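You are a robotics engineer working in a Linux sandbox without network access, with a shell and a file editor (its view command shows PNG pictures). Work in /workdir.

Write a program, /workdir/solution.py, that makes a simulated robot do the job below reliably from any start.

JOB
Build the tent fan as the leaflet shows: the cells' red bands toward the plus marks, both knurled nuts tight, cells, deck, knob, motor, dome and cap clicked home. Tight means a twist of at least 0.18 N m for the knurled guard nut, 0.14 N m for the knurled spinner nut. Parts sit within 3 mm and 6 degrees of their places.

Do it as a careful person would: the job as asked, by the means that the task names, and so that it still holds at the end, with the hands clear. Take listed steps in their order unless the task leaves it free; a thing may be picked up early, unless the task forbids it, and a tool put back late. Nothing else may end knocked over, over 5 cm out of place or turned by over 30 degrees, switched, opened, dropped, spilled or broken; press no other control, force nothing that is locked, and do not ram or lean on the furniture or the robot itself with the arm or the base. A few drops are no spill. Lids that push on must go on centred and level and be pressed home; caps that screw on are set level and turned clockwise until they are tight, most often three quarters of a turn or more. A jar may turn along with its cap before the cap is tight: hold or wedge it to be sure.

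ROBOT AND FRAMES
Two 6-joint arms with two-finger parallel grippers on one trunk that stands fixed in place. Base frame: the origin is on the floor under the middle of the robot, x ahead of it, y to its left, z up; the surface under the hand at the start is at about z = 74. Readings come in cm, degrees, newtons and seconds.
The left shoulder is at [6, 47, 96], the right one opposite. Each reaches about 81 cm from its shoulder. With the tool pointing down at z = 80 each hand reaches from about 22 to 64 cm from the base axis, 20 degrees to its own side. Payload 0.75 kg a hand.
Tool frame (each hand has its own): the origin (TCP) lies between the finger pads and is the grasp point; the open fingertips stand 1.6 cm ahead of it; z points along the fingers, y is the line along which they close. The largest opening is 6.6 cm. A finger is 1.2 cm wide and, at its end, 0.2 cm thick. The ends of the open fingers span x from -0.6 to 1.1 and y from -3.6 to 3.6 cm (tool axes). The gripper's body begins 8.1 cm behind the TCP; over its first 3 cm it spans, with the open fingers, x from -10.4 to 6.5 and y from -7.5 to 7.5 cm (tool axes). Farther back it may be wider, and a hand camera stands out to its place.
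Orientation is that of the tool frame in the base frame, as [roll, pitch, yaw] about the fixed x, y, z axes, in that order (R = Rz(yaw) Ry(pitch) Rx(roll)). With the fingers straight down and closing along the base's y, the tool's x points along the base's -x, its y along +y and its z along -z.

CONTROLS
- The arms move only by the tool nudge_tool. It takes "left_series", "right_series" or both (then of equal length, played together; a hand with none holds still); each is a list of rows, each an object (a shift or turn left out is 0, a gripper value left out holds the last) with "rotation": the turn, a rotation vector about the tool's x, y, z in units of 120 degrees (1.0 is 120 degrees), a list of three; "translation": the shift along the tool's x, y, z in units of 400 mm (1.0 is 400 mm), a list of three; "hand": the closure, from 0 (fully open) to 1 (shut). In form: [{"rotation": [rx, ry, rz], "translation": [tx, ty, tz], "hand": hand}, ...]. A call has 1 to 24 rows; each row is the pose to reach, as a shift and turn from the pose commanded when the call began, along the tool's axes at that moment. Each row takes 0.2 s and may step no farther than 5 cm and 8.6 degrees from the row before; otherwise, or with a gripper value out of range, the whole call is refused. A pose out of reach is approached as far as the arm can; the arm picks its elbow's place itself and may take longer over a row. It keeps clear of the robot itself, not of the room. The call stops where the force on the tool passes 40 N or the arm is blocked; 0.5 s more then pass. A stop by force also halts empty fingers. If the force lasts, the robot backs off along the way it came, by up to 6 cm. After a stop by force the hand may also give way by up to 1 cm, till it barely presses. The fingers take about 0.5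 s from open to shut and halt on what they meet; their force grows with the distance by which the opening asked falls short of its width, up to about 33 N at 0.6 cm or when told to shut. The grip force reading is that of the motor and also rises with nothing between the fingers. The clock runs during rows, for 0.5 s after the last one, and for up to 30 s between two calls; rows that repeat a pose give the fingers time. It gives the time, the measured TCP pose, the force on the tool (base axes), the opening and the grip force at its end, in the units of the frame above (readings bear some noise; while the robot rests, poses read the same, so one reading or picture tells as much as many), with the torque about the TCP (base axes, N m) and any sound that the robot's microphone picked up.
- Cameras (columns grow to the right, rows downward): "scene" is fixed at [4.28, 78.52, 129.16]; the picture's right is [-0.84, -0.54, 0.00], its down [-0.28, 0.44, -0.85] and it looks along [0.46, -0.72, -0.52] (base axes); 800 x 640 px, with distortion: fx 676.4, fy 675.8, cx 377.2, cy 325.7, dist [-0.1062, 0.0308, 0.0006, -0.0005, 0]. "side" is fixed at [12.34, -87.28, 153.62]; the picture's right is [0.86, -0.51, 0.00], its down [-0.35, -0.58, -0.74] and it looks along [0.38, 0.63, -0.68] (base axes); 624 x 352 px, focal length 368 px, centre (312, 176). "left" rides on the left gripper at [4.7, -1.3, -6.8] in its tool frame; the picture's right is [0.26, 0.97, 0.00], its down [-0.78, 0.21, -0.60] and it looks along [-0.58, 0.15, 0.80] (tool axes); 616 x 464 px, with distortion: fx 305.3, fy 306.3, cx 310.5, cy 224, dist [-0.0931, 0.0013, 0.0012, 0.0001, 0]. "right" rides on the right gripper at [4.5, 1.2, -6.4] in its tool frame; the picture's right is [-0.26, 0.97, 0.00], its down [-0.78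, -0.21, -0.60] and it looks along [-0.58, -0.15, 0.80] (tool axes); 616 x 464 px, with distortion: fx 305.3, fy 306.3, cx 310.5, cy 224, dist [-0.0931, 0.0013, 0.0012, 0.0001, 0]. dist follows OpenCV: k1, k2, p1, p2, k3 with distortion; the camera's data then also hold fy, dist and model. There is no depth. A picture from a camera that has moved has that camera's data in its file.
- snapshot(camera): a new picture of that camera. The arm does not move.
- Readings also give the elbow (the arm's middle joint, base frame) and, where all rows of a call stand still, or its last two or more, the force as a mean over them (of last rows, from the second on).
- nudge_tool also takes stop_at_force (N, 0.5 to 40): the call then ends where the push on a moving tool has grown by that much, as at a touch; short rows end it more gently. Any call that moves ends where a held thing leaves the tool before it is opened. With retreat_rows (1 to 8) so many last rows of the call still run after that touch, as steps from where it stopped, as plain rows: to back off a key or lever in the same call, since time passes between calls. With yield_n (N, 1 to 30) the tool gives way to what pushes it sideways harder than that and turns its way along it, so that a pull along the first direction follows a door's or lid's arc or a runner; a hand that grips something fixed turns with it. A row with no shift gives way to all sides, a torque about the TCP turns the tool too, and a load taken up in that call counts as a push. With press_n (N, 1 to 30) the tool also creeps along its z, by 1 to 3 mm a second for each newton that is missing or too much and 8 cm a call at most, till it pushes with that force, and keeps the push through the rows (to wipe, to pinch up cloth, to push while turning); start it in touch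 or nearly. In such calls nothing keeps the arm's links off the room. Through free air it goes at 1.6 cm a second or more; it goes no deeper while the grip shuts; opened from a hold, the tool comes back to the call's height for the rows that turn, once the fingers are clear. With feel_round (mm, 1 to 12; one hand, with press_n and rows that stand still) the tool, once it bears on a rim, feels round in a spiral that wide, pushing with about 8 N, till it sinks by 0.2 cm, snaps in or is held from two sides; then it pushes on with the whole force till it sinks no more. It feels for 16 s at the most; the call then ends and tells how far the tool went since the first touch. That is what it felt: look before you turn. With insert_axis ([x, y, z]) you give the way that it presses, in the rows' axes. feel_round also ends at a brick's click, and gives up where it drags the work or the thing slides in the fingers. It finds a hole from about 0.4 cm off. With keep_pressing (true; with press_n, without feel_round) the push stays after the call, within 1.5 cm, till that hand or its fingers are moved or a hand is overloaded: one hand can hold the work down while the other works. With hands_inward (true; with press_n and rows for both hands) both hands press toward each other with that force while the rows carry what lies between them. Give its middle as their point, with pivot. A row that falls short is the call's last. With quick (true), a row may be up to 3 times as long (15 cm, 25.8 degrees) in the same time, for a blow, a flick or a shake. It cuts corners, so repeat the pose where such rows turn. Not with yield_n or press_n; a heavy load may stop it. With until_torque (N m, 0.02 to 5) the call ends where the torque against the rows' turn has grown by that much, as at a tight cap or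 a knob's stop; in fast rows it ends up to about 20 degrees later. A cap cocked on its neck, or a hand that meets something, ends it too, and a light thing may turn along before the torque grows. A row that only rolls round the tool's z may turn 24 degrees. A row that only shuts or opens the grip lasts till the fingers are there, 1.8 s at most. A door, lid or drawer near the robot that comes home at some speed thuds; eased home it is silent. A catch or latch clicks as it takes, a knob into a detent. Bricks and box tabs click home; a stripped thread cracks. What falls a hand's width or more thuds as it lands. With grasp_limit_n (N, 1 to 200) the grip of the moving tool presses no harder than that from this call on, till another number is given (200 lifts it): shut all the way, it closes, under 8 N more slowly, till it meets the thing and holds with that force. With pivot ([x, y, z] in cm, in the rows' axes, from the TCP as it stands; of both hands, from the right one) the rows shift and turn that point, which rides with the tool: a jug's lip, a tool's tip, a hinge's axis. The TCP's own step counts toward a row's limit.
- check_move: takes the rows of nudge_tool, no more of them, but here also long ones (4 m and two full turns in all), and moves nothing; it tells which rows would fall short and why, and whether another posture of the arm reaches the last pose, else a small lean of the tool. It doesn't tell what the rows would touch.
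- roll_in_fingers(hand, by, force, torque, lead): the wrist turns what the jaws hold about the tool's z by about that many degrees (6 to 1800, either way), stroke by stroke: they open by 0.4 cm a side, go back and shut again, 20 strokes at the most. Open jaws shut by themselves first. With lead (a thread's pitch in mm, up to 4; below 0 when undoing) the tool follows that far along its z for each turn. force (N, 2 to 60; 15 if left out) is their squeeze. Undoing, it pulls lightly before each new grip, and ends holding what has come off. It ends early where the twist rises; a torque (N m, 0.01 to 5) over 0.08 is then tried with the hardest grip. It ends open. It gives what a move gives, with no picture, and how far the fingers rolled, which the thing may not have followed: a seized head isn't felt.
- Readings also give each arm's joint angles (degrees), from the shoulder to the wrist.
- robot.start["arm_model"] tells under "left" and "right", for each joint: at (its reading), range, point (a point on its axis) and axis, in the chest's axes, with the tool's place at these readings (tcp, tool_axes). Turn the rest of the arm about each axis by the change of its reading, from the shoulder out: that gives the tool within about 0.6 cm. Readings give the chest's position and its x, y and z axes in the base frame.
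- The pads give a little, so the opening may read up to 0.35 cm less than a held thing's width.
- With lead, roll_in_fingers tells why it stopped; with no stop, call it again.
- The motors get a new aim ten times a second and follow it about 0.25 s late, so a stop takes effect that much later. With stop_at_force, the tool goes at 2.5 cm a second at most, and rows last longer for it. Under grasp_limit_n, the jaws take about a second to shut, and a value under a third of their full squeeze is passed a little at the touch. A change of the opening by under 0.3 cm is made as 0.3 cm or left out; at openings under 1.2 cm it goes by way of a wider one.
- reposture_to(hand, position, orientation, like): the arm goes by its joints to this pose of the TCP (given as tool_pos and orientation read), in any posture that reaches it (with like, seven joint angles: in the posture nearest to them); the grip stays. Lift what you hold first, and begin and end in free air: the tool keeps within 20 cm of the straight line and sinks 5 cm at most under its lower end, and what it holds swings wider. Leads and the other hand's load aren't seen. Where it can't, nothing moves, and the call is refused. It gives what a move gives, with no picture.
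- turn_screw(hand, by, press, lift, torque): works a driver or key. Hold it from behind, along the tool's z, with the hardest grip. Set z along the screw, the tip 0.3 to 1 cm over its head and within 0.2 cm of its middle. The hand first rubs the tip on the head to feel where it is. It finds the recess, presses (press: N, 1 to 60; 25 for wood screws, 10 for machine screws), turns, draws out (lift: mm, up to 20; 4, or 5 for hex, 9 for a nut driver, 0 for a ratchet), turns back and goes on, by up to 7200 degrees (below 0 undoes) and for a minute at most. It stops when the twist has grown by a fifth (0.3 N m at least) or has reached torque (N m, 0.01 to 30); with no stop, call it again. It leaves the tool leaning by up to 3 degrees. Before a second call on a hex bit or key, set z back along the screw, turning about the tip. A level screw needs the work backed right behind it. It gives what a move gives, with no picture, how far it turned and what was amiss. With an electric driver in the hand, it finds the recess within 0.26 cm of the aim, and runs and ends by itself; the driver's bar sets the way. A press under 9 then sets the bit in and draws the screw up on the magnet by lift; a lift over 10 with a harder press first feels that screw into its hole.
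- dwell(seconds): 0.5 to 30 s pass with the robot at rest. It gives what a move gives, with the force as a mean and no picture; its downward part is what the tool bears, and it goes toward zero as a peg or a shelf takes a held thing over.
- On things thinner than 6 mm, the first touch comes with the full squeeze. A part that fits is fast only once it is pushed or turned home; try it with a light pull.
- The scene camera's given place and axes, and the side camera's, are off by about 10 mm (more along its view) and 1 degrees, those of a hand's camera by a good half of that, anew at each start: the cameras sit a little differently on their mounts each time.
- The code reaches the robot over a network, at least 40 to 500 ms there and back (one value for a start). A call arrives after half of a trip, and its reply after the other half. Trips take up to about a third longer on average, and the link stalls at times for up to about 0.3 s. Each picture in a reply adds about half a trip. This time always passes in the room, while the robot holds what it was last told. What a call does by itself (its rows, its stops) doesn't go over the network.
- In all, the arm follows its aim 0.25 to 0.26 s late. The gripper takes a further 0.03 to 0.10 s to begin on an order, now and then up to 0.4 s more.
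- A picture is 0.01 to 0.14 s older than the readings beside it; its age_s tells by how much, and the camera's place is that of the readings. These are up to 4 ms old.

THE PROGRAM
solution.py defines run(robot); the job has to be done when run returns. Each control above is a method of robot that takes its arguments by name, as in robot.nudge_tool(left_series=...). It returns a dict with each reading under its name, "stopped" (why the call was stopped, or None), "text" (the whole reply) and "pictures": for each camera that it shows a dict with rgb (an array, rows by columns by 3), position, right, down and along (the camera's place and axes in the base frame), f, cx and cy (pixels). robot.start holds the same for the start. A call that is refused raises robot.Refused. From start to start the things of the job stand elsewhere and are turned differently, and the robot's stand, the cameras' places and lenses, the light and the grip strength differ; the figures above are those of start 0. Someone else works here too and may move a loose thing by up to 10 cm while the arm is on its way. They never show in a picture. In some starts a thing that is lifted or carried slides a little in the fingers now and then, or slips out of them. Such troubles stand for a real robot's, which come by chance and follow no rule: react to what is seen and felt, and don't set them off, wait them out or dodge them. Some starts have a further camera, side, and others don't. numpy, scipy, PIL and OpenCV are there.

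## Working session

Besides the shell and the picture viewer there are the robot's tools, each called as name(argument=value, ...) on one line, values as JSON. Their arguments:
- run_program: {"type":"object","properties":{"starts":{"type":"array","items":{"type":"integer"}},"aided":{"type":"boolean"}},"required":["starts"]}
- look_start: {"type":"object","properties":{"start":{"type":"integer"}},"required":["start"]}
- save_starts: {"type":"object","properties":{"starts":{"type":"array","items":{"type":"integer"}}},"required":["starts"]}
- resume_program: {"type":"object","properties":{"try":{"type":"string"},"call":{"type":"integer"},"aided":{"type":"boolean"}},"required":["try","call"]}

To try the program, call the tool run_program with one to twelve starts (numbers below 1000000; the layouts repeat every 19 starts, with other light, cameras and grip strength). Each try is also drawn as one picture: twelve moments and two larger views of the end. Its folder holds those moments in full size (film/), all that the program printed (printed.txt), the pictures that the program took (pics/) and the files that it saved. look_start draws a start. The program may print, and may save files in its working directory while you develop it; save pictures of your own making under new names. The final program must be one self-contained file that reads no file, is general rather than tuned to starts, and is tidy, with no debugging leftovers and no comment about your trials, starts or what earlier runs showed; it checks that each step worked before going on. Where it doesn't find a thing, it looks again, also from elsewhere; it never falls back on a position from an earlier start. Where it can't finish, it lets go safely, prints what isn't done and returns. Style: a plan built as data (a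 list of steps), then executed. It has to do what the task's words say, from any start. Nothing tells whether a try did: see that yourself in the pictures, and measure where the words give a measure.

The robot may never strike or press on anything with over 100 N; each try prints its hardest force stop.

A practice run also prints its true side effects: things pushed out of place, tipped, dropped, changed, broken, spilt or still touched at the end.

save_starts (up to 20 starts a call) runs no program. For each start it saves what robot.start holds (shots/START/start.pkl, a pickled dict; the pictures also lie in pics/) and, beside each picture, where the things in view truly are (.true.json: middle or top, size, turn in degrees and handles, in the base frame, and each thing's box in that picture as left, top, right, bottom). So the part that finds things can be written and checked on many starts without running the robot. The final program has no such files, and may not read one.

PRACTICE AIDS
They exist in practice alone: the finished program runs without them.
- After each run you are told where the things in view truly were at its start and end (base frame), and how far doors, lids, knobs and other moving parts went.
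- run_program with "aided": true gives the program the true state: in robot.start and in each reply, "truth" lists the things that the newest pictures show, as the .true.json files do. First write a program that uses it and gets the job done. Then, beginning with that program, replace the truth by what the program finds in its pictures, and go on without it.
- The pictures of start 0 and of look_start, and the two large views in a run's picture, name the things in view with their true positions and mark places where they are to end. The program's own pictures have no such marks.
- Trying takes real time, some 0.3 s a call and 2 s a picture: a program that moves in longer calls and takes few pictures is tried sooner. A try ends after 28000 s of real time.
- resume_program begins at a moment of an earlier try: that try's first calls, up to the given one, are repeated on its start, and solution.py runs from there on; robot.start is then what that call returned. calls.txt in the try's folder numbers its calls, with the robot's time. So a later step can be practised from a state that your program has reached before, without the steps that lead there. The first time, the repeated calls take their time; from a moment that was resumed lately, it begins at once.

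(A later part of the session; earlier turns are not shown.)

run_program(starts=[2994,2995,2996,2997,2998,2999,3000,3001,3002,3003,3004,3005])

```text
start 2994: the program ran to its end; ended at 1481 s after 1171 calls; force stops 0; side effects: none; picture: runs/067_start2994/film.png
truly, at the start (base frame, cm): tent fan base middle [52.1, 4.3, 75.5], turned 2.0 degrees; speed board middle [37.7, 3.7, 75.6], turned -25.0 degrees; lamp sleeve middle [30.4, 32.9, 75.4], turned 61.0 degrees; rear guard bowl middle [45.0, 44.2, 75.9], turned -5.0 degrees; propeller middle [41.1, -12.7, 75.2], turned -4.0 degrees; red-banded cell middle [32.1, 12.4, 74.9], turned 100.0 degrees; red-banded cell middle [30.6, 47.4, 74.9], turned -168.0 degrees; red-banded cell middle [34.5, 19.2, 74.9], turned -97.0 degrees; red-banded cell middle [37.7, -23.7, 74.9], turned -67.0 degrees; motor deck middle [46.9, 21.0, 74.9], turned -89.0 degrees; speed knob middle [27.8, -10.7, 74.7], turned 107.0 degrees; fan motor middle [59.3, 34.2, 75.6], turned 92.0 degrees; knurled guard nut middle [27.0, -1.7, 74.6], turned 7.0 degrees; knurled spinner nut middle [38.9, -33.1, 74.8], turned 22.0 degrees; domed guard middle [56.4, -35.3, 76.1], turned -86.0 degrees; hub cap middle [26.9, -33.4, 74.7], turned 19.0 degrees
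truly, at the end (base frame, cm): tent fan base middle [47.1, 39.3, 75.5], turned 64.0 degrees; speed board middle [51.5, 38.6, 76.8], turned 63.0 degrees; lamp sleeve middle [47.1, 39.3, 78.8], turned 79.0 degrees; rear guard bowl middle [47.1, 39.3, 82.3], turned -8.0 degrees; propeller middle [47.2, 39.5, 83.5], turned -38.0 degrees; red-banded cell middle [44.8, 38.9, 75.5], turned 64.0 degrees; red-banded cell middle [43.5, 36.4, 75.5], turned 65.0 degrees; red-banded cell middle [47.2, 43.9, 75.5], turned 65.0 degrees; red-banded cell middle [46.0, 41.4, 75.6], turned 64.0 degrees; motor deck middle [47.1, 39.3, 77.5], turned 64.0 degrees; speed knob middle [52.9, 41.3, 78.2], turned 156.0 degrees; fan motor middle [47.1, 39.3, 81.5], turned -118.0 degrees; knurled guard nut middle [47.1, 39.3, 81.3], turned 52.0 degrees; knurled spinner nut middle [47.1, 39.3, 85.5], turned 101.0 degrees; domed guard middle [47.1, 39.3, 85.8], turned 9.0 degrees; hub cap middle [47.1, 39.3, 88.0], turned 84.0 degrees
The fan is built.

start 2995: the program ran to its end; ended at 1622 s after 1207 calls; force stops 0; side effects: none; picture: runs/067_start2995/film.png
truly, at the start (base frame, cm): tent fan base middle [41.9, -2.1, 75.5], turned -8.0 degrees; speed board middle [27.6, 18.7, 75.6], turned 25.0 degrees; lamp sleeve middle [31.7, 44.8, 75.4], turned -116.0 degrees; rear guard bowl middle [63.4, 43.5, 75.9], turned 95.0 degrees; propeller middle [44.6, -26.0, 75.2], turned 155.0 degrees; red-banded cell middle [27.5, 32.3, 74.9], turned -159.0 degrees; red-banded cell middle [30.6, 9.3, 74.9], turned -69.0 degrees; red-banded cell middle [41.1, 24.6, 74.9], turned -31.0 degrees; red-banded cell middle [38.9, 10.3, 74.9], turned 61.0 degrees; motor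 deck middle [55.8, 14.0, 74.9], turned 1.0 degrees; speed knob middle [52.3, 2.4, 74.7], turned 171.0 degrees; fan motor middle [53.6, 27.2, 75.6], turned -31.0 degrees; knurled guard nut middle [56.5, -6.5, 74.6], turned 51.0 degrees; knurled spinner nut middle [32.5, -28.1, 74.8], turned -92.0 degrees; domed guard middle [45.6, -47.0, 76.1], turned 147.0 degrees; hub cap middle [60.3, -18.8, 74.7], turned -172.0 degrees
truly, at the end (base frame, cm): tent fan base middle [45.6, 53.4, 75.5], turned 80.0 degrees; speed board middle [50.0, 53.8, 76.8], turned 78.0 degrees; lamp sleeve middle [45.7, 53.4, 78.8], turned -113.0 degrees; rear guard bowl middle [45.6, 53.3, 82.3], turned 95.0 degrees; propeller middle [45.5, 53.2, 83.5], turned 144.0 degrees; red-banded cell middle [43.0, 49.6, 75.5], turned 80.0 degrees; red-banded cell middle [44.0, 55.1, 75.5], turned 80.0 degrees; red-banded cell middle [44.5, 57.9, 75.5], turned 80.0 degrees; motor deck middle [45.6, 53.4, 77.5], turned 80.0 degrees; speed knob middle [50.6, 56.7, 78.2], turned -150.0 degrees; fan motor middle [45.6, 53.4, 81.5], turned -13.0 degrees; knurled guard nut middle [45.6, 53.4, 81.3], turned 119.0 degrees; knurled spinner nut middle [45.6, 53.4, 85.5], turned 1.0 degrees; domed guard middle [45.6, 53.3, 85.8], turned -93.0 degrees; hub cap middle [45.6, 53.3, 88.0], turned -88.0 degrees
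The fan is built.

start 2996: the program ran to its end; ended at 1663 s after 1234 calls; force stops 1, the hardest at 40 N; side effects: none; picture: runs/067_start2996/film.png
truly, at the start (base frame, cm): tent fan base middle [54.4, -6.0, 75.5], turned 177.0 degrees; speed board middle [37.3, -5.7, 75.6], turned 114.0 degrees; lamp sleeve middle [46.7, 31.3, 75.4], turned 134.0 degrees; rear guard bowl middle [62.8, 29.4, 75.9], turned -70.0 degrees; propeller middle [54.0, -30.2, 75.2], turned 159.0 degrees; red-banded cell middle [59.2, 9.4, 74.9], turned 30.0 degrees; red-banded cell middle [35.4, 19.4, 74.9], turned -6.0 degrees; red-banded cell middle [33.0, 30.2, 74.9], turned 3.0 degrees; red-banded cell middle [42.0, -15.1, 74.9], turned 141.0 degrees; motor deck middle [47.3, 11.4, 74.9], turned -88.0 degrees; speed knob middle [39.4, -23.2, 74.7], turned 17.0 degrees; fan motor middle [32.9, 39.8, 75.6], turned 95.0 degrees; knurled guard nut middle [32.9, -26.0, 74.6], turned 81.0 degrees; knurled spinner nut middle [40.8, -44.8, 74.8], turned 80.0 degrees; domed guard middle [64.4, -51.2, 76.1], turned -46.0 degrees; hub cap middle [47.8, -47.1, 74.7], turned -27.0 degrees
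truly, at the end (base frame, cm): tent fan base middle [50.2, 44.0, 75.5], turned 117.0 degrees; speed board middle [53.5, 47.0, 76.8], turned 116.0 degrees; lamp sleeve middle [50.2, 44.1, 78.8], turned 177.0 degrees; rear guard bowl middle [50.2, 44.1, 82.3], turned -49.0 degrees; propeller middle [50.4, 44.0, 83.5], turned -118.0 degrees; red-banded cell middle [49.1, 41.9, 75.6], turned 118.0 degrees; red-banded cell middle [46.6, 46.9, 75.5], turned 117.0 degrees; red-banded cell middle [50.4, 39.4, 75.5], turned 117.0 degrees; red-banded cell middle [47.9, 44.4, 75.5], turned 117.0 degrees; motor deck middle [50.2, 44.0, 77.5], turned 117.0 degrees; speed knob middle [52.2, 49.7, 78.2], turned 142.0 degrees; fan motor middle [50.2, 44.0, 81.5], turned -64.0 degrees; knurled guard nut middle [50.2, 44.0, 81.3], turned 139.0 degrees; knurled spinner nut middle [50.2, 44.0, 85.5], turned -172.0 degrees; domed guard middle [50.2, 44.1, 85.8], turned 76.0 degrees; hub cap middle [50.2, 44.1, 88.0], turned 85.0 degrees
fit the knob: the knob is not where it was
The fan is built.

start 2997: the program ran to its end; ended at 1904 s after 1120 calls; force stops 0; side effects: none; picture: runs/067_start2997/film.png
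truly, at the start (base frame, cm): tent fan base middle [48.2, 6.4, 75.5], turned -62.0 degrees; speed board middle [36.0, -15.5, 75.6], turned -141.0 degrees; lamp sleeve middle [41.6, 38.3, 75.4], turned 11.0 degrees; rear guard bowl middle [60.7, 46.7, 75.9], turned 102.0 degrees; propeller middle [49.0, -11.5, 75.2], turned -9.0 degrees; red-banded cell middle [31.0, 45.1, 74.9], turned -20.0 degrees; red-banded cell middle [34.5, 34.4, 74.9], turned -177.0 degrees; red-banded cell middle [29.5, -4.6, 74.9], turned -175.0 degrees; red-banded cell middle [28.6, 15.7, 74.9], turned 153.0 degrees; motor deck middle [47.5, 25.0, 74.9], turned -7.0 degrees; speed knob middle [35.7, -6.5, 74.7], turned 42.0 degrees; fan motor middle [40.5, 49.6, 75.6], turned -101.0 degrees; knurled guard nut middle [30.1, 7.8, 74.6], turned -32.0 degrees; knurled spinner nut middle [27.1, -11.6, 74.8], turned -43.0 degrees; domed guard middle [45.8, -39.3, 76.1], turned -107.0 degrees; hub cap middle [32.0, -27.0, 74.7], turned 80.0 degrees
truly, at the end (base frame, cm): tent fan base middle [45.0, 56.8, 75.5], turned -3.0 degrees; speed board middle [46.1, 52.5, 76.8], turned -1.0 degrees; lamp sleeve middle [45.1, 56.8, 78.8], turned 38.0 degrees; rear guard bowl middle [45.1, 56.8, 82.3], turned 86.0 degrees; propeller middle [44.9, 57.0, 83.5], turned 41.0 degrees; red-banded cell middle [40.9, 58.9, 75.5], turned -3.0 degrees; red-banded cell middle [49.3, 58.5, 75.5], turned -3.0 degrees; red-banded cell middle [46.5, 58.6, 75.5], turned -3.0 degrees; red-banded cell middle [43.7, 58.8, 75.5], turned -3.0 degrees; motor deck middle [45.0, 56.8, 77.5], turned -3.0 degrees; speed knob middle [49.1, 52.4, 78.2], turned 151.0 degrees; fan motor middle [45.0, 56.8, 81.5], turned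 -95.0 degrees; knurled guard nut middle [45.0, 56.8, 81.3], turned 35.0 degrees; knurled spinner nut middle [45.0, 56.8, 85.5], turned 48.0 degrees; domed guard middle [45.1, 56.8, 85.8], turned 17.0 degrees; hub cap middle [45.1, 56.8, 88.0], turned 171.0 degrees
fit the speed board: the board is not where it was
The fan is built.

start 2998: the program ran to its end; ended at 1616 s after 1152 calls; force stops 0; side effects: none; picture: runs/067_start2998/film.png
truly, at the start (base frame, cm): tent fan base middle [42.5, -4.9, 75.5], turned -92.0 degrees; speed board middle [28.9, -13.2, 75.6], turned -25.0 degrees; lamp sleeve middle [41.2, 35.6, 75.4], turned -152.0 degrees; rear guard bowl middle [58.3, 39.7, 75.9], turned -73.0 degrees; propeller middle [48.4, -21.2, 75.2], turned -14.0 degrees; red-banded cell middle [39.6, 20.7, 74.9], turned -73.0 degrees; red-banded cell middle [56.1, 2.5, 74.9], turned -140.0 degrees; red-banded cell middle [45.8, 5.7, 74.9], turned -71.0 degrees; red-banded cell middle [29.2, 30.6, 74.9], turned 117.0 degrees; motor deck middle [52.4, 17.2, 74.9], turned -169.0 degrees; speed knob middle [31.2, -29.7, 74.7], turned 70.0 degrees; fan motor middle [37.8, 46.9, 75.6], turned 143.0 degrees; knurled guard nut middle [28.4, -22.9, 74.6], turned 172.0 degrees; knurled spinner nut middle [36.4, -49.0, 74.8], turned -78.0 degrees; domed guard middle [55.9, -41.4, 76.1], turned -96.0 degrees; hub cap middle [27.7, -42.0, 74.7], turned -119.0 degrees
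truly, at the end (base frame, cm): tent fan base middle [43.3, 49.7, 75.5], turned -72.0 degrees; speed board middle [39.7, 47.2, 76.8], turned -72.0 degrees; lamp sleeve middle [43.4, 49.6, 78.8], turned -133.0 degrees; rear guard bowl middle [43.4, 49.7, 82.3], turned -53.0 degrees; propeller middle [43.2, 49.7, 83.5], turned 73.0 degrees; red-banded cell middle [46.4, 46.2, 75.5], turned -72.0 degrees; red-banded cell middle [45.5, 48.9, 75.5], turned -73.0 degrees; red-banded cell middle [44.7, 51.6, 75.5], turned -72.0 degrees; red-banded cell middle [43.8, 54.2, 75.6], turned -73.0 degrees; motor deck middle [43.3, 49.7, 77.5], turned -72.0 degrees; speed knob middle [40.6, 44.3, 78.2], turned 161.0 degrees; fan motor middle [43.3, 49.7, 81.5], turned 109.0 degrees; knurled guard nut middle [43.3, 49.7, 81.3], turned -127.0 degrees; knurled spinner nut middle [43.3, 49.7, 85.5], turned 44.0 degrees; domed guard middle [43.4, 49.7, 85.8], turned 21.0 degrees; hub cap middle [43.4, 49.7, 88.0], turned -15.0 degrees
fit the knob: the knob is not where it was
The fan is built.

start 2999: the program ran to its end; ended at 1585 s after 1191 calls; force stops 0; side effects: none; picture: runs/067_start2999/film.png
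truly, at the start (base frame, cm): tent fan base middle [51.3, 3.6, 75.5], turned -179.0 degrees; speed board middle [32.5, 5.8, 75.6], turned 118.0 degrees; lamp sleeve middle [34.2, 33.9, 75.4], turned -2.0 degrees; rear guard bowl middle [54.8, 47.9, 75.9], turned -34.0 degrees; propeller middle [52.0, -11.7, 75.2], turned -88.0 degrees; red-banded cell middle [30.4, 51.1, 74.9], turned -179.0 degrees; red-banded cell middle [33.8, 23.8, 74.9], turned -49.0 degrees; red-banded cell middle [39.6, -5.6, 74.9], turned 147.0 degrees; red-banded cell middle [44.3, 31.8, 74.9], turned -115.0 degrees; motor deck middle [57.2, 25.0, 74.9], turned -81.0 degrees; speed knob middle [41.8, -26.5, 74.7], turned -74.0 degrees; fan motor middle [35.4, 60.3, 75.6], turned -38.0 degrees; knurled guard nut middle [39.8, -17.7, 74.6], turned 135.0 degrees; knurled spinner nut middle [62.0, -10.2, 74.8], turned 117.0 degrees; domed guard middle [63.1, -34.0, 76.1], turned 46.0 degrees; hub cap middle [32.0, -8.7, 74.7], turned 40.0 degrees
truly, at the end (base frame, cm): tent fan base middle [42.3, 15.8, 75.5], turned 154.0 degrees; speed board middle [43.2, 20.1, 76.8], turned 156.0 degrees; lamp sleeve middle [42.3, 15.7, 78.8], turned -23.0 degrees; rear guard bowl middle [42.4, 15.8, 82.3], turned 152.0 degrees; propeller middle [42.3, 15.6, 83.5], turned -176.0 degrees; red-banded cell middle [40.2, 14.7, 75.5], turned 154.0 degrees; red-banded cell middle [45.3, 12.2, 75.5], turned 154.0 degrees; red-banded cell middle [42.7, 13.4, 75.6], turned 154.0 degrees; red-banded cell middle [37.7, 15.9, 75.5], turned 154.0 degrees; motor deck middle [42.3, 15.8, 77.5], turned 154.0 degrees; speed knob middle [40.4, 21.3, 78.2], turned -17.0 degrees; fan motor middle [42.3, 15.8, 81.5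], turned -27.0 degrees; knurled guard nut middle [42.3, 15.8, 81.3], turned 163.0 degrees; knurled spinner nut middle [42.3, 15.8, 85.5], turned -110.0 degrees; domed guard middle [42.4, 15.8, 85.8], turned 176.0 degrees; hub cap middle [42.4, 15.8, 88.0], turned 64.0 degrees
fit the spinner nut: the spinner is not in the fingers as it was
The fan is built.

start 3000: the program ran to its end; ended at 1846 s after 1174 calls; force stops 0; side effects: none; picture: runs/067_start3000/film.png
truly, at the start (base frame, cm): tent fan base middle [46.0, -15.9, 75.5], turned -94.0 degrees; speed board middle [29.7, -21.0, 75.6], turned -173.0 degrees; lamp sleeve middle [39.3, 4.2, 75.4], turned 102.0 degrees; rear guard bowl middle [58.1, 21.3, 75.9], turned -175.0 degrees; propeller middle [52.3, -37.5, 75.2], turned -157.0 degrees; red-banded cell middle [28.9, 8.2, 74.9], turned -18.0 degrees; red-banded cell middle [30.7, -6.1, 74.9], turned 70.0 degrees; red-banded cell middle [34.3, 16.0, 74.9], turned 124.0 degrees; red-banded cell middle [32.0, 34.0, 74.9], turned 85.0 degrees; motor deck middle [53.0, 2.8, 74.9], turned 115.0 degrees; speed knob middle [37.6, -6.1, 74.7], turned 175.0 degrees; fan motor middle [50.0, 39.7, 75.6], turned -36.0 degrees; knurled guard nut middle [38.3, -35.3, 74.6], turned 93.0 degrees; knurled spinner nut middle [27.6, -37.5, 74.8], turned 4.0 degrees; domed guard middle [63.8, -60.1, 76.1], turned -118.0 degrees; hub cap middle [48.5, -50.7, 74.7], turned 105.0 degrees
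truly, at the end (base frame, cm): tent fan base middle [38.2, -65.1, 75.5], turned 168.0 degrees; speed board middle [38.0, -60.6, 76.8], turned 169.0 degrees; lamp sleeve middle [38.3, -65.1, 78.8], turned 7.0 degrees; rear guard bowl middle [38.3, -65.0, 82.3], turned 93.0 degrees; propeller middle [38.2, -65.2, 83.5], turned 164.0 degrees; red-banded cell middle [33.7, -66.0, 75.6], turned 167.0 degrees; red-banded cell middle [41.9, -67.8, 75.5], turned 168.0 degrees; red-banded cell middle [39.2, -67.2, 75.5], turned 168.0 degrees; red-banded cell middle [36.4, -66.6, 75.6], turned 168.0 degrees; motor deck middle [38.2, -65.1, 77.5], turned 168.0 degrees; speed knob middle [35.1, -60.0, 78.2], turned 104.0 degrees; fan motor middle [38.2, -65.1, 81.5], turned 78.0 degrees; knurled guard nut middle [38.2, -65.1, 81.3], turned 49.0 degrees; knurled spinner nut middle [38.2, -65.1, 85.5], turned -45.0 degrees; domed guard middle [38.3, -65.0, 85.8], turned -139.0 degrees; hub cap middle [38.3, -65.0, 88.0], turned 97.0 degrees
bring the base to a free place: the base is not where it was
fit the motor: the left arm was stopped: stopped in row 7 (left hand): the held thing left the tool; the commanded pose is now the measured one
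fit the motor: the right arm was stopped: it fell short
The fan is built.

start 3001: the program ran to its end; ended at 1692 s after 1244 calls; force stops 0; side effects: none; picture: runs/067_start3001/film.png
truly, at the start (base frame, cm): tent fan base middle [49.5, -9.0, 75.5], turned -90.0 degrees; speed board middle [36.8, -11.0, 75.6], turned -56.0 degrees; lamp sleeve middle [37.1, 8.0, 75.4], turned -5.0 degrees; rear guard bowl middle [54.3, 36.6, 75.9], turned -128.0 degrees; propeller middle [55.6, -26.1, 75.2], turned 162.0 degrees; red-banded cell middle [47.7, 21.2, 74.9], turned -91.0 degrees; red-banded cell middle [66.1, 20.7, 74.9], turned 137.0 degrees; red-banded cell middle [39.5, 22.3, 74.9], turned -179.0 degrees; red-banded cell middle [32.9, -21.7, 74.9], turned -15.0 degrees; motor deck middle [58.0, 7.8, 74.9], turned -103.0 degrees; speed knob middle [61.5, -12.6, 74.7], turned -71.0 degrees; fan motor middle [33.7, 44.5, 75.6], turned -131.0 degrees; knurled guard nut middle [32.1, -43.4, 74.6], turned -128.0 degrees; knurled spinner nut middle [41.0, -37.9, 74.8], turned 15.0 degrees; domed guard middle [67.8, -54.7, 76.1], turned 148.0 degrees; hub cap middle [44.6, -49.5, 74.7], turned -108.0 degrees
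truly, at the end (base frame, cm): tent fan base middle [44.0, -63.3, 75.5], turned 172.0 degrees; lamp sleeve middle [44.1, -63.3, 78.8], turned -90.0 degrees; rear guard bowl middle [44.1, -63.3, 82.3], turned 60.0 degrees; propeller middle [43.9, -63.2, 83.5], turned 95.0 degrees; red-banded cell middle [39.6, -64.5, 75.5], turned 172.0 degrees; red-banded cell middle [42.4, -64.9, 75.5], turned 172.0 degrees; red-banded cell middle [45.2, -65.3, 75.5], turned 172.0 degrees; red-banded cell middle [47.9, -65.7, 75.5], turned 172.0 degrees; motor deck middle [44.0, -63.3, 77.5], turned 172.0 degrees; speed knob middle [40.5, -58.5, 78.2], turned -86.0 degrees; fan motor middle [44.0, -63.3, 81.5], turned -10.0 degrees; knurled guard nut middle [44.0, -63.3, 81.3], turned -168.0 degrees; knurled spinner nut middle [44.0, -63.3, 85.5], turned -23.0 degrees; domed guard middle [44.1, -63.3, 85.8], turned 137.0 degrees; hub cap middle [44.1, -63.3, 88.0], turned 144.0 degrees
fit cell 1: the cell is not in the fingers as it was
The fan is built.

start 3002: the program ran to its end; ended at 1814 s after 1153 calls; force stops 0; side effects: none; picture: runs/067_start3002/film.png
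truly, at the start (base frame, cm): tent fan base middle [48.9, -5.3, 75.5], turned 173.0 degrees; speed board middle [31.8, -26.1, 75.6], turned 35.0 degrees; lamp sleeve middle [32.1, 27.3, 75.4], turned -17.0 degrees; rear guard bowl middle [67.5, 27.8, 75.9], turned -94.0 degrees; propeller middle [58.6, -38.3, 75.2], turned 93.0 degrees; red-banded cell middle [40.0, 46.0, 74.9], turned -164.0 degrees; red-banded cell middle [33.2, 14.8, 74.9], turned 26.0 degrees; red-banded cell middle [40.2, 8.1, 74.9], turned -46.0 degrees; red-banded cell middle [31.8, 4.8, 74.9], turned -137.0 degrees; motor deck middle [51.5, 10.5, 74.9], turned -90.0 degrees; speed knob middle [59.9, -15.3, 74.7], turned -37.0 degrees; fan motor middle [44.1, 29.3, 75.6], turned 135.0 degrees; knurled guard nut middle [51.1, -23.2, 74.6], turned 59.0 degrees; knurled spinner nut middle [45.9, -35.5, 74.8], turned 30.0 degrees; domed guard middle [48.1, -58.6, 76.1], turned 72.0 degrees; hub cap middle [42.9, -27.6, 74.7], turned 50.0 degrees
truly, at the end (base frame, cm): tent fan base middle [51.6, 42.4, 75.5], turned 157.0 degrees; speed board middle [52.2, 46.9, 76.8], turned 157.0 degrees; lamp sleeve middle [51.7, 42.4, 78.8], turned 20.0 degrees; rear guard bowl middle [51.7, 42.4, 82.3], turned -27.0 degrees; propeller middle [51.4, 42.5, 83.5], turned 78.0 degrees; red-banded cell middle [54.8, 39.1, 75.5], turned 158.0 degrees; red-banded cell middle [47.0, 42.3, 75.5], turned 157.0 degrees; red-banded cell middle [52.2, 40.1, 75.5], turned 158.0 degrees; red-banded cell middle [49.6, 41.2, 75.5], turned 157.0 degrees; motor deck middle [51.6, 42.4, 77.5], turned 157.0 degrees; speed knob middle [49.5, 48.0, 78.2], turned 34.0 degrees; fan motor middle [51.6, 42.4, 81.5], turned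 66.0 degrees; knurled guard nut middle [51.6, 42.4, 81.3], turned -172.0 degrees; knurled spinner nut middle [51.6, 42.4, 85.5], turned 59.0 degrees; domed guard middle [51.7, 42.4, 85.8], turned -167.0 degrees; hub cap middle [51.7, 42.4, 88.0], turned 145.0 degrees
fit the deck: the deck is not where it was
The fan is built.

start 3003: the program ran to its end; ended at 1498 s after 1122 calls; force stops 0; side effects: none; picture: runs/067_start3003/film.png
truly, at the start (base frame, cm): tent fan base middle [53.0, -16.1, 75.5], turned 84.0 degrees; speed board middle [40.2, -9.1, 75.6], turned 90.0 degrees; lamp sleeve middle [41.5, 15.6, 75.4], turned 112.0 degrees; rear guard bowl middle [63.9, 32.6, 75.9], turned 29.0 degrees; propeller middle [55.1, -32.8, 75.2], turned -173.0 degrees; red-banded cell middle [33.6, 19.9, 74.9], turned -21.0 degrees; red-banded cell middle [37.9, -23.0, 74.9], turned 139.0 degrees; red-banded cell middle [63.6, -3.9, 74.9], turned 26.0 degrees; red-banded cell middle [54.8, 15.1, 74.9], turned 175.0 degrees; motor deck middle [50.8, 0.3, 74.9], turned -177.0 degrees; speed knob middle [42.2, -42.1, 74.7], turned 145.0 degrees; fan motor middle [36.4, 6.8, 75.6], turned 6.0 degrees; knurled guard nut middle [31.0, -39.2, 74.6], turned -141.0 degrees; knurled spinner nut middle [36.3, -56.5, 74.8], turned -81.0 degrees; domed guard middle [60.4, -57.2, 76.1], turned -56.0 degrees; hub cap middle [32.5, -49.1, 74.7], turned 170.0 degrees
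truly, at the end (base frame, cm): tent fan base middle [43.0, -66.0, 75.5], turned 41.0 degrees; speed board middle [46.7, -68.4, 76.8], turned 41.0 degrees; lamp sleeve middle [43.0, -66.0, 78.8], turned 5.0 degrees; rear guard bowl middle [43.0, -66.0, 82.3], turned -88.0 degrees; propeller middle [42.8, -66.0, 83.5], turned 130.0 degrees; red-banded cell middle [42.8, -63.6, 75.5], turned 42.0 degrees; red-banded cell middle [44.9, -61.7, 75.5], turned -139.0 degrees; red-banded cell middle [40.7, -65.5, 75.5], turned 41.0 degrees; motor deck middle [43.0, -66.0, 77.5], turned 41.0 degrees; fan motor middle [43.0, -66.0, 81.5], turned 39.0 degrees; knurled guard nut middle [43.0, -66.0, 81.3], turned 168.0 degrees; knurled spinner nut middle [43.0, -66.0, 85.5], turned 11.0 degrees; domed guard middle [43.0, -66.0, 85.8], turned -75.0 degrees; hub cap middle [43.0, -66.0, 88.0], turned 145.0 degrees
bring the base to a free place: the base is not in the fingers as it was
The fan is built.

start 3004: the program ran to its end; ended at 2059 s after 1179 calls; force stops 0; side effects: none; picture: runs/067_start3004/film.png
truly, at the start (base frame, cm): tent fan base middle [59.5, -8.6, 75.5], turned 153.0 degrees; speed board middle [42.4, -42.2, 75.6], turned -38.0 degrees; lamp sleeve middle [42.9, -9.4, 75.4], turned -3.0 degrees; rear guard bowl middle [51.4, 32.0, 75.9], turned -175.0 degrees; propeller middle [56.0, -26.8, 75.2], turned 175.0 degrees; red-banded cell middle [66.4, 13.7, 74.9], turned -125.0 degrees; red-banded cell middle [33.0, 31.8, 74.9], turned 80.0 degrees; red-banded cell middle [40.4, 11.3, 74.9], turned -168.0 degrees; red-banded cell middle [43.5, -17.0, 74.9], turned -91.0 degrees; motor deck middle [51.5, 10.5, 74.9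], turned -90.0 degrees; speed knob middle [31.9, 14.3, 74.7], turned -84.0 degrees; fan motor middle [33.8, 1.5, 75.6], turned -82.0 degrees; knurled guard nut middle [33.7, -7.1, 74.6], turned 171.0 degrees; knurled spinner nut middle [46.0, -25.4, 74.8], turned 89.0 degrees; domed guard middle [61.2, -50.6, 76.1], turned -10.0 degrees; hub cap middle [38.7, -54.4, 74.7], turned 31.0 degrees
truly, at the end (base frame, cm): tent fan base middle [46.1, -63.7, 75.5], turned 62.0 degrees; speed board middle [50.4, -64.7, 76.8], turned 61.0 degrees; lamp sleeve middle [46.1, -63.8, 78.8], turned -81.0 degrees; rear guard bowl middle [46.0, -63.8, 82.3], turned 133.0 degrees; propeller middle [45.9, -63.6, 83.5], turned 58.0 degrees; red-banded cell middle [43.7, -64.1, 75.5], turned 62.0 degrees; red-banded cell middle [45.0, -61.6, 75.5], turned 62.0 degrees; red-banded cell middle [42.4, -66.5, 75.6], turned 62.0 degrees; motor deck middle [46.1, -63.7, 77.5], turned 63.0 degrees; speed knob middle [51.9, -62.1, 78.2], turned -151.0 degrees; fan motor middle [46.1, -63.7, 81.5], turned -118.0 degrees; knurled guard nut middle [46.1, -63.7, 81.3], turned 88.0 degrees; knurled spinner nut middle [46.1, -63.7, 85.5], turned 45.0 degrees; domed guard middle [46.0, -63.8, 85.8], turned -41.0 degrees; hub cap middle [46.0, -63.8, 88.0], turned 22.0 degrees
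bring the base to a free place: the base is not where it was
The fan is built.

start 3005: the program ran to its end; ended at 1579 s after 1159 calls; force stops 0; side effects: none; picture: runs/067_start3005/film.png
truly, at the start (base frame, cm): tent fan base middle [53.6, 2.8, 75.5], turned 50.0 degrees; speed board middle [37.1, 15.2, 75.6], turned 115.0 degrees; lamp sleeve middle [42.9, 40.5, 75.4], turned -114.0 degrees; rear guard bowl middle [57.1, 44.1, 75.9], turned 93.0 degrees; propeller middle [52.3, -16.3, 75.2], turned -1.0 degrees; red-banded cell middle [37.4, 25.0, 74.9], turned 36.0 degrees; red-banded cell middle [32.2, 45.4, 74.9], turned -30.0 degrees; red-banded cell middle [38.9, 0.0, 74.9], turned -92.0 degrees; red-banded cell middle [30.9, 33.6, 74.9], turned 163.0 degrees; motor deck middle [52.1, 22.0, 74.9], turned -107.0 degrees; speed knob middle [29.1, -23.4, 74.7], turned 96.0 degrees; fan motor middle [38.7, 56.5, 75.6], turned -135.0 degrees; knurled guard nut middle [37.1, -10.5, 74.6], turned 103.0 degrees; knurled spinner nut middle [38.7, -42.6, 74.8], turned 155.0 degrees; domed guard middle [53.4, -41.5, 76.1], turned -127.0 degrees; hub cap middle [35.9, -34.1, 74.7], turned -9.0 degrees
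truly, at the end (base frame, cm): tent fan base middle [51.9, 53.5, 75.5], turned 170.0 degrees; speed board middle [51.5, 57.9, 76.8], turned 168.0 degrees; lamp sleeve middle [51.9, 53.5, 78.8], turned -95.0 degrees; rear guard bowl middle [51.9, 53.5, 82.3], turned 95.0 degrees; propeller middle [51.9, 53.6, 83.5], turned 1.0 degrees; red-banded cell middle [52.9, 51.3, 75.5], turned 170.0 degrees; red-banded cell middle [55.7, 50.8, 75.5], turned 170.0 degrees; red-banded cell middle [50.1, 51.8, 75.5], turned 170.0 degrees; red-banded cell middle [47.4, 52.3, 75.5], turned 170.0 degrees; motor deck middle [51.9, 53.5, 77.5], turned 170.0 degrees; speed knob middle [48.6, 58.5, 78.2], turned -177.0 degrees; fan motor middle [51.9, 53.5, 81.5], turned -102.0 degrees; knurled guard nut middle [51.9, 53.5, 81.3], turned 162.0 degrees; knurled spinner nut middle [51.9, 53.5, 85.5], turned -89.0 degrees; domed guard middle [51.9, 53.5, 85.8], turned -13.0 degrees; hub cap middle [51.9, 53.5, 88.0], turned 89.0 degrees
bring the base to a free place: the base is not where it was
The fan is built.
```

```bash
cd /workdir && ls && ls runs | tail -20 && cat runs/067_start3003/printed.txt && ls runs/067_start3003 && ls runs/067_start3003/pics | wc -l && wc -l src/*
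```

```text
build.py
crop.py
dev.py
mont.py
pics
py
runs
shots
solution.py
src
start0
tmp
062_start2022
062_start2023
062_start2024
063_start2017
064_start2017
065_start2024
066_start2017
066_start2024
067_start2994
067_start2995
067_start2996
067_start2997
067_start2998
067_start2999
067_start3000
067_start3001
067_start3002
067_start3003
067_start3004
067_start3005
bring the base to a free place: the base is not in the fingers as it was
The fan is built.
calls.txt
film
film.png
pics
printed.txt
solution.py
522
    94 src/a_geom.py
   137 src/b_mesh.py
   113 src/c_parts.py
   148 src/d_vision.py
    57 src/e_arm.py
   107 src/ex_lib.py
   157 src/f_belief.py
   175 src/g_motion.py
   108 src/h_search.py
   207 src/i_sight.py
    97 src/j_room.py
    81 src/k_grasps.py
   145 src/l_bench.py
   274 src/m_moves.py
   332 src/n_fit.py
   101 src/o_plan.py
  2333 total
```

```bash
cd /workdir && cat src/h_search.py src/i_sight.py
```

```text
# ---------------------------------------------------------------- searching a picture for parts

GRID = 0.3
HIDDEN = 9.0


def pattern_of(bodies):
    """Sample points of what shows of these bodies from above, by paint; the table rings them."""
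    reach = max(norm(carry(frame, shape.points)[:, :2], axis=1).max() for shape, frame in bodies) + 1.0
    axis = np.arange(-reach, reach, 0.15)
    ground = np.stack([*np.meshgrid(axis, axis), np.zeros((len(axis),) * 2)], 2).reshape(-1, 3)
    eye = pose(200 * Z, DOWN)
    rays = carry(inv(eye), ground) / 200
    depth, paint, _, owner = cast(rays, [(shape, inv(eye) @ frame) for shape, frame in bodies])
    points = carry(eye, rays * np.minimum(depth, 200)[:, None])
    away = 0.15 * cv2.distanceTransform((owner < 0).reshape(len(axis), -1).astype(np.uint8), cv2.DIST_L2, 3).ravel()
    points[owner < 0, 2], paint[paint == PAINT["finger"]] = points[:, 2].max(), PAINT["black"]
    groups = {index: points[(paint == index) & ((owner >= 0) | (np.abs(away - 0.7) < 0.2))] for index in set(paint)}
    return {index: np.random.default_rng(0).permutation(group)[:int(min(2 * len(group) ** 0.5, 40))]
            for index, group in groups.items() if len(group) > 12}


def likeness(tones, paint, rivals=()):
    """The chance that colours are those of this paint and none of its rivals'."""
    odds = {index: np.exp(-0.5 * tone_misfit(tones, index)) / LEEWAY[index].prod() ** 0.5 for index in {paint, *rivals}}
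    return np.where(tones[..., 0] < HIDDEN, odds[paint] / (sum(odds.values()) + 1.5), 0.3).astype(np.float32)


class Ground:
    """A picture laid out over the table, without what some bodies hide."""

    def __init__(self, picture, camera, hiding):
        self.picture, self.back, self.layers = picture, inv(camera), {}
        reach = 1.3 * (camera[2, 3] - TABLE)
        self.cells = np.stack(np.meshgrid(*(np.arange(at - reach, at + reach, GRID) for at in camera[:2, 3])), 2)
        coarse = np.mgrid[2:picture.size[1]:4, 2:picture.size[0]:4][::-1].transpose(1, 2, 0)
        hidden = (cast(picture.rays(coarse), hiding)[3] >= 0).reshape(coarse.shape[:2]).astype(np.uint8)
        self.tones = picture.tones(cv2.GaussianBlur(picture.rgb, (0, 0), 0.7)).astype(np.float32)
        self.tones[cv2.resize(cv2.dilate(hidden, np.ones((3, 3))), picture.size) > 0] = HIDDEN

    def tones_at(self, points):
        seen = carry(self.back, points)
        pixels = np.where(seen[..., 2:] > 0.55 * norm(seen, axis=-1, keepdims=True), self.picture.project(seen), -9)
        return cv2.remap(self.tones, pixels.astype(np.float32), None, cv2.INTER_NEAREST, borderValue=(HIDDEN,) * 3)

    def layer(self, height):
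        if height not in self.layers:
            self.layers[height] = self.tones_at(np.insert(self.cells, 2, TABLE + height, 2))
        return self.layers[height]

    def in_the_open(self, pattern, frame):
        """Whether nearly all of a pattern is in sight there, and mostly with the table round it."""
        table = PAINT["table"]
        ring = carry(frame, [pattern[table], pattern[table] * (1, 1, 0)])
        inner = carry(frame, [np.concatenate([points for paint, points in pattern.items() if paint != table])])
        return ((self.tones_at(inner)[..., 0] < HIDDEN).mean() > 0.8
                and likeness(self.tones_at(ring), table, pattern).max(0).mean() > 0.5)

    def candidates(self, pattern, yaws, count):
        """The likeliest poses of a pattern on the table, each with its score."""
        pad, maps, (rows, columns) = int(12 / GRID), {}, self.cells.shape[:2]
        heights = {paint: np.round(points[:, 2] * 2) / 2 for paint, points in pattern.items()}
        for paint in pattern:
            for height in set(heights[paint]):
                levels = (height, 0.0) if paint == PAINT["table"] else (height,)
                chance = np.max([likeness(self.layer(level), paint, pattern) for level in levels], 0)
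                maps[paint, height] = np.pad(cv2.dilate(chance, np.ones((2, 2))), pad)
        scores, total = np.ones((len(yaws), rows, columns), np.float32), sum(map(len, pattern.values()))
        for score, yaw in zip(scores, yaws):
            for paint, points in pattern.items():
                cells = np.round(carry(turn(Z, yaw), points)[:, :2] / GRID + 0.5).astype(int) + pad
                hits = sum(maps[paint, height][y:y + rows, x:x + columns] for (x, y), height in zip(cells, heights[paint]))
                score *= (hits / len(points) + 0.02) ** (len(points) / total)
        found = []
        for _ in range(count):
            yaw, row, column = np.unravel_index(scores.argmax(), scores.shape)
            found.append((pose((*self.cells[row, column], TABLE), yaw=yaws[yaw]), scores[yaw, row, column]))
            alike = np.abs(wrap(yaws - yaws[yaw])) < 50
            scores[alike, max(row - 7, 0):row + 8, max(column - 7, 0):column + 8] = 0
        return [(frame, score) for frame, score in found if self.in_the_open(pattern, frame)]


class Table:
    """Where things can be put down, and the leaflet or wall that leans back behind that."""

    CELLS = np.stack([*np.meshgrid(np.arange(110.0), np.arange(-90.0, 90)), np.full((180, 110), TABLE)], 2)

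    def __init__(self, grounds):
        tones = np.array([ground.tones_at(self.CELLS) for ground in grounds])
        blue = (likeness(tones, PAINT["table"], [PAINT["grey"], PAINT["black"]]) > 0.6).any(0)
        white = (likeness(tones, PAINT["white"], [PAINT["table"]]) > 0.6).any(0) & ~blue
        blue, white = (cv2.morphologyEx(mask.astype(np.uint8), cv2.MORPH_OPEN, np.ones((size, size)))
                       for mask, size in ((blue, 3), (white, 2)))
        _, patches, sizes, _ = cv2.connectedComponentsWithStats(blue)
        top = np.isin(patches, 1 + np.flatnonzero(sizes[1:, cv2.CC_STAT_AREA] > 150)).astype(np.uint8)
        top = cv2.fillConvexPoly(top, cv2.convexHull(cv2.findNonZero(top)), 1)
        white[:, :60] = 0
        white &= cv2.erode(cv2.dilate(top, np.ones((1, 9))), np.ones((7, 1)))
        feet = np.array([self.CELLS[row, white[row].argmax()] for row in np.flatnonzero(white.any(1))]).reshape(-1, 3)
        self.wall = np.concatenate([feet + (0.55 * height, 0, height) for height in range(24)])
        top[np.maximum.accumulate(cv2.dilate(white, np.ones((5, 3))), axis=1) > 0] = 0
        self.inset = cv2.distanceTransform(top, cv2.DIST_L2, 5)

    def room(self, place):
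        """How far a place is from the top's edge and the leaflet."""
        return self.inset[round(place[1]) + 90, round(place[0])] - 1


# ---------------------------------------------------------------- following the parts in pictures

POOR_FIT = 0.3
GOOD_FIT = 0.5
SURE_FIT = 0.7
NUDGED = spread_of((0.3, 0.3, 0.01), (0.05, 0.05, 3.0))
SLID = spread_of(0.2, 3.0)
ROUGHLY = spread_of((0.3, 0.3, 0.5), (1.5, 1.5, 5.0))
ANYWHERE = spread_of((3.0, 3.0, 0.02), (0.05, 0.05, 10.0))
PERCHED = spread_of((0.1, 0.1, 0.6), (6.0, 6.0, 1.0))
# The turn about its own axis after which a part looks the same, and the ways that it can rest on the table.
PERIOD = dict(base=360, board=360, deck=360, motor=90, propeller=72, bowl=18, dome=18)
MOTOR_LYING = pose((-2.0, 0, 1.63)) @ turn(Y, 90)
RESTS = dict(cell=[pose(0.9 * Z) @ turn(X, -90)],
             motor=[MOTOR_LYING, pose(X) @ turn(Y, 15.5) @ pose(-X) @ MOTOR_LYING, pose()])


def lying(frame):
    return abs(frame[2, 2]) < 0.5


class Part(Body):
    """A part that lies on the table (no parent), is in a hand, or sits in the base."""

    def __init__(self, kind):
        super().__init__(np.eye(4), None, SHAPES[kind])
        self.kind, self.period, self.rests = kind, PERIOD.get(kind, 5), RESTS.get(kind, [pose()])
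        self.known, self.missed, self.placed, self.seat, self.quality = False, False, False, None, 0.0
        self.last_hold, self.fallen, self.snaps_before = None, False, 0
        self.failed_grasps, self.failed_moves, self.stations = [], 0, []

    def carrier(self):
        """The part that this one moves with."""
        return self.parent if isinstance(self.parent, Part) else self

    def middle(self):
        return carry(self.world(), self.shape.middle)

    def twins(self, frame):
        return [frame @ turn(Z, yaw) for yaw in range(0, 360, self.period)]

    def twin_of(self, frame):
        """Of the poses that look like this one, the nearest to the part's own."""
        return max(self.twins(frame), key=lambda twin: np.trace(self.world()[:3, :3].T @ twin[:3, :3]))

    def rest_on_table(self, belief, frame, spread):
        """Takes the part to rest on the table in the way most like this pose; a fallen one may lie on another."""
        rest = min(self.rests, key=lambda rest: abs(rest[2, 2] - frame[2, 2]))
        axes = aligning(frame[:3, 2], about_z(yaw_of(frame[:3, 2]) - yaw_of(rest[:3, 2])) @ rest[:3, 2]) @ frame[:3, :3]
        place = carry(frame, self.shape.middle) - axes @ self.shape.middle
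        belief.reset(self, pose((*place[:2], TABLE + rest[2, 3]), axes), None, spread + self.fallen * PERCHED)
        if lying(rest):
            belief.spread[self.slot, self.slot] += spread_of(0.03, (1.0, 1.0, 8.0))
        self.known, self.seat = True, None


def evidence(fit, spread):
    """Log likelihood of a fit, for a body known within this spread."""
    mixing = np.eye(6) + fit.stiffness @ spread
    return 0.5 * (fit.pull @ spread @ np.linalg.solve(mixing, fit.pull) - np.linalg.slogdet(mixing)[1])


class View:
    """One picture of a hand's camera; the fingers and the known parts in it correct the belief."""

    def __init__(self, hand, parts):
        self.hand, self.belief, self.parts = hand, hand.belief, parts
        self.picture, self.q, self.fits = hand.snapshot(), hand.q, {}
        self.track(hand.fingers)
        for part in sorted(parts, key=lambda part: (part is not hand.load, -part.shape.radius)):
            if part.known and self.in_field(part):
                self.track(part)

    def in_field(self, part):
        middle = carry(inv(self.hand.camera.world()), part.middle())
        return middle[2] > 3 and norm(middle) < 55 and angle(middle, Z) < 60 and self.picture.inside(
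            self.picture.project(middle), -0.5 * part.shape.radius * self.picture.focal[0] / middle[2])

    def others(self, body):
        back = inv(self.hand.camera.world())
        bodies = [self.hand.fingers] + [part for part in self.parts if part.known]
        return [(other.shape, back @ other.world()) for other in bodies if other is not body]

    def fit(self, shape, frame, spread, others):
        return fit_edges(self.picture, others, shape, frame, spread, self.hand.camera.world()[2, :3])

    def track(self, body, leeway=1.0, found=None):
        """Fits a body where it is expected or was found; if it seems to have been moved, its old place is given up."""
        frame, slopes = self.belief.relative(body, self.hand.camera)
        still = moved = slopes @ self.belief.spread @ slopes.T + MODEL_NOISE
        if body is not self.hand.fingers:
            carrier = body.carrier()
            shift = self.belief.in_own_axes(carrier, leeway ** 2 * (SLID if carrier.parent else NUDGED))
            moved = still + slopes[:, carrier.slot] @ shift @ slopes[:, carrier.slot].T
        start, spread = (frame, moved) if found is None else (found, spread_of(0.15, 1.5))
        fit = self.fit(body.shape, start, spread, self.others(body))
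        vague = body is not self.hand.fingers and np.trace(spread[:3, :3]) > 1.0
        if vague and (fit.share < SURE_FIT or fit.count < 40):
            fit = fit._replace(share=0.0)
        self.fits[body] = fit
        if fit.share > GOOD_FIT:
            fit = fit._replace(pull=fit.pull + fit.stiffness @ pose_step(inv(frame) @ start))
            if evidence(fit, moved) > evidence(fit, still) + 6:
                self.belief.spread[carrier.slot, carrier.slot] += shift
            self.belief.fuse(slopes, MODEL_NOISE, fit.stiffness, fit.pull)
        return fit.share > GOOD_FIT

    def shows(self, part, share=GOOD_FIT):
        return part in self.fits and self.fits[part].share > share

    def shows_in_fingers(self, part):
        """Whether a part that was let go is still where it was held."""
        frame = inv(self.hand.camera.local) @ part.last_hold
        fit = self.fit(part.shape, frame, SLID + spread_of(0.2, 0), self.others(part))
        return fit.share > 0.6 and fit.count > 25

    def edges_of(self, part):
        """How many points on the edges of a part and of those fitted to it should show, and how many do."""
        fits = [self.fits[other] for other in self.parts if other.carrier() is part and other in self.fits]
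        return sum(fit.count for fit in fits), sum(fit.count * fit.share for fit in fits)

    def has(self, part, share=GOOD_FIT):
        expected, found = self.edges_of(part)
        return found > share * expected

    def edges_after(self, part, shift):
        """How many points on a part's edges would show past the fingers and their load after a shift of the hand."""
        camera = self.hand.camera.world()
        bodies = [(part.shape, inv(camera) @ shifted(part.world(), -shift))]
        bodies += [(body.shape, inv(camera) @ body.world()) for body in (self.hand.fingers, self.hand.load)]
        return Outline(self.picture, bodies, 0, camera[2, :3], 0).count

    def plug_share(self, motor, yaw):
        """The share of the edges of the motor's square plug that show if it is turned by so much more."""
        camera = self.hand.camera.world()
        frame = inv(camera) @ motor.world() @ turn(Z, yaw)
        outline = Outline(self.picture, [(motor.shape, frame), *self.others(motor)], 0, camera[2, :3], 3, spacing=2.0)
        on_plug = np.isclose(np.abs(outline.points[:, :2]).max(1), PLUG) & (outline.points[:, 2] < 1.01)
        return outline.pull(frame, 1.0)[1][on_plug].sum() / (on_plug.sum() + 10)

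    def search(self, kinds):
        """Looks all over the picture for loose parts of these kinds, the large ones first."""
        camera = self.hand.camera.world()
        fingers = [(self.hand.fingers.shape, inv(camera) @ self.hand.local)]
        ground = Ground(self.picture, camera, fingers)
        for kind in sorted(kinds, key=lambda kind: -SHAPES[kind].radius):
            loose = [part for part in self.parts if part.kind == kind and part.parent is None]
            taken = [part for part in self.parts
                     if part.parent is None and part.kind != kind and self.shows(part, SURE_FIT)]
            for quality, seen in self.finds(ground, loose, fingers) if loose else ():
                frame = self.hand.camera.world() @ seen
                middle = carry(frame, SHAPES[kind].middle)
                if loose and all(norm((middle - part.middle())[:2]) > max(0.7 * part.shape.radius, 1.6) for part in taken):
                    part = min(loose, key=lambda part: self.doubt(part, frame))
                    if self.doubt(part, frame) < 14 or quality > part.quality and not self.shows(part, SURE_FIT):
                        self.adopt(part, frame)
                        part.quality = quality
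                        taken.append(loose.pop(loose.index(part)))

    def marker(self, part):
        """The base is told by the topmost of the wide parts that cover it."""
        covers = [other for other in self.parts if other.parent is part and other.kind in ("deck", "bowl", "dome")]
        return covers[-1] if covers else part

    def finds(self, ground, loose, fingers):
        """The quality and the pose in the camera's frame of each good fit of a kind of part, the best first."""
        part, marker, found = loose[0], self.marker(loose[0]), []
        members = {other: inv(part.world()) @ other.world() for other in self.parts if part in (other, other.parent)}
        roughly = ROUGHLY + part.fallen * PERCHED
        for rest in part.rests:
            pattern = pattern_of([(member.shape, rest @ place) for member, place in members.items()])
            span = 360 if lying(rest) else part.period
            for frame, score in ground.candidates(pattern, np.arange(0, span, np.clip(span / 6, 5, 12)), 3 + len(loose)):
                seen = {member: ground.back @ frame @ rest @ place for member, place in members.items()}
                turning = adjoint(pose(axes=(frame @ rest @ members[marker])[:3, :3].T))
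                fit = self.fit(marker.shape, seen.pop(marker), turning @ roughly @ turning.T,
                               fingers + [(member.shape, place) for member, place in seen.items()])
                if fit.share > SURE_FIT and fit.count >= 12:
                    found.append((fit.share + score, fit.frame @ inv(members[marker])))
        return sorted(found, key=lambda find: -find[0])

    def doubt(self, part, frame):
        """How unlikely it is that a find is this part."""
        if not part.known:
            return 9.0
        distance = norm((carry(frame, part.shape.middle) - part.middle())[:2])
        if distance > 2 and self.shows(part, SURE_FIT):
            return math.inf
        crossing = angle(frame[:3, 2], part.world()[:3, 2])
        return distance + min(crossing, 180 - crossing, 20) / 4

    def adopt(self, part, frame):
        marker, frame = self.marker(part), part.twin_of(frame)
        distance, degrees = gap(part.world(), frame)
        if not part.known or degrees > 11 or part.fallen and distance > 1.0:
            part.rest_on_table(self.belief, frame, ANYWHERE)
        elif distance < 1.0 and self.shows(marker, SURE_FIT):
            return
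        self.track(marker, 20.0, inv(self.hand.camera.world()) @ frame @ inv(part.world()) @ marker.world())

    def ground(self):
        """The table as this picture shows it, by what is known now."""
        camera = self.hand.tool_at(self.q) @ self.hand.camera.local
        bodies = [(part.shape, inv(camera) @ part.world()) for part in self.parts if part.known]
        return Ground(self.picture, camera, bodies + [(self.hand.fingers.shape, inv(self.hand.camera.local))])
```

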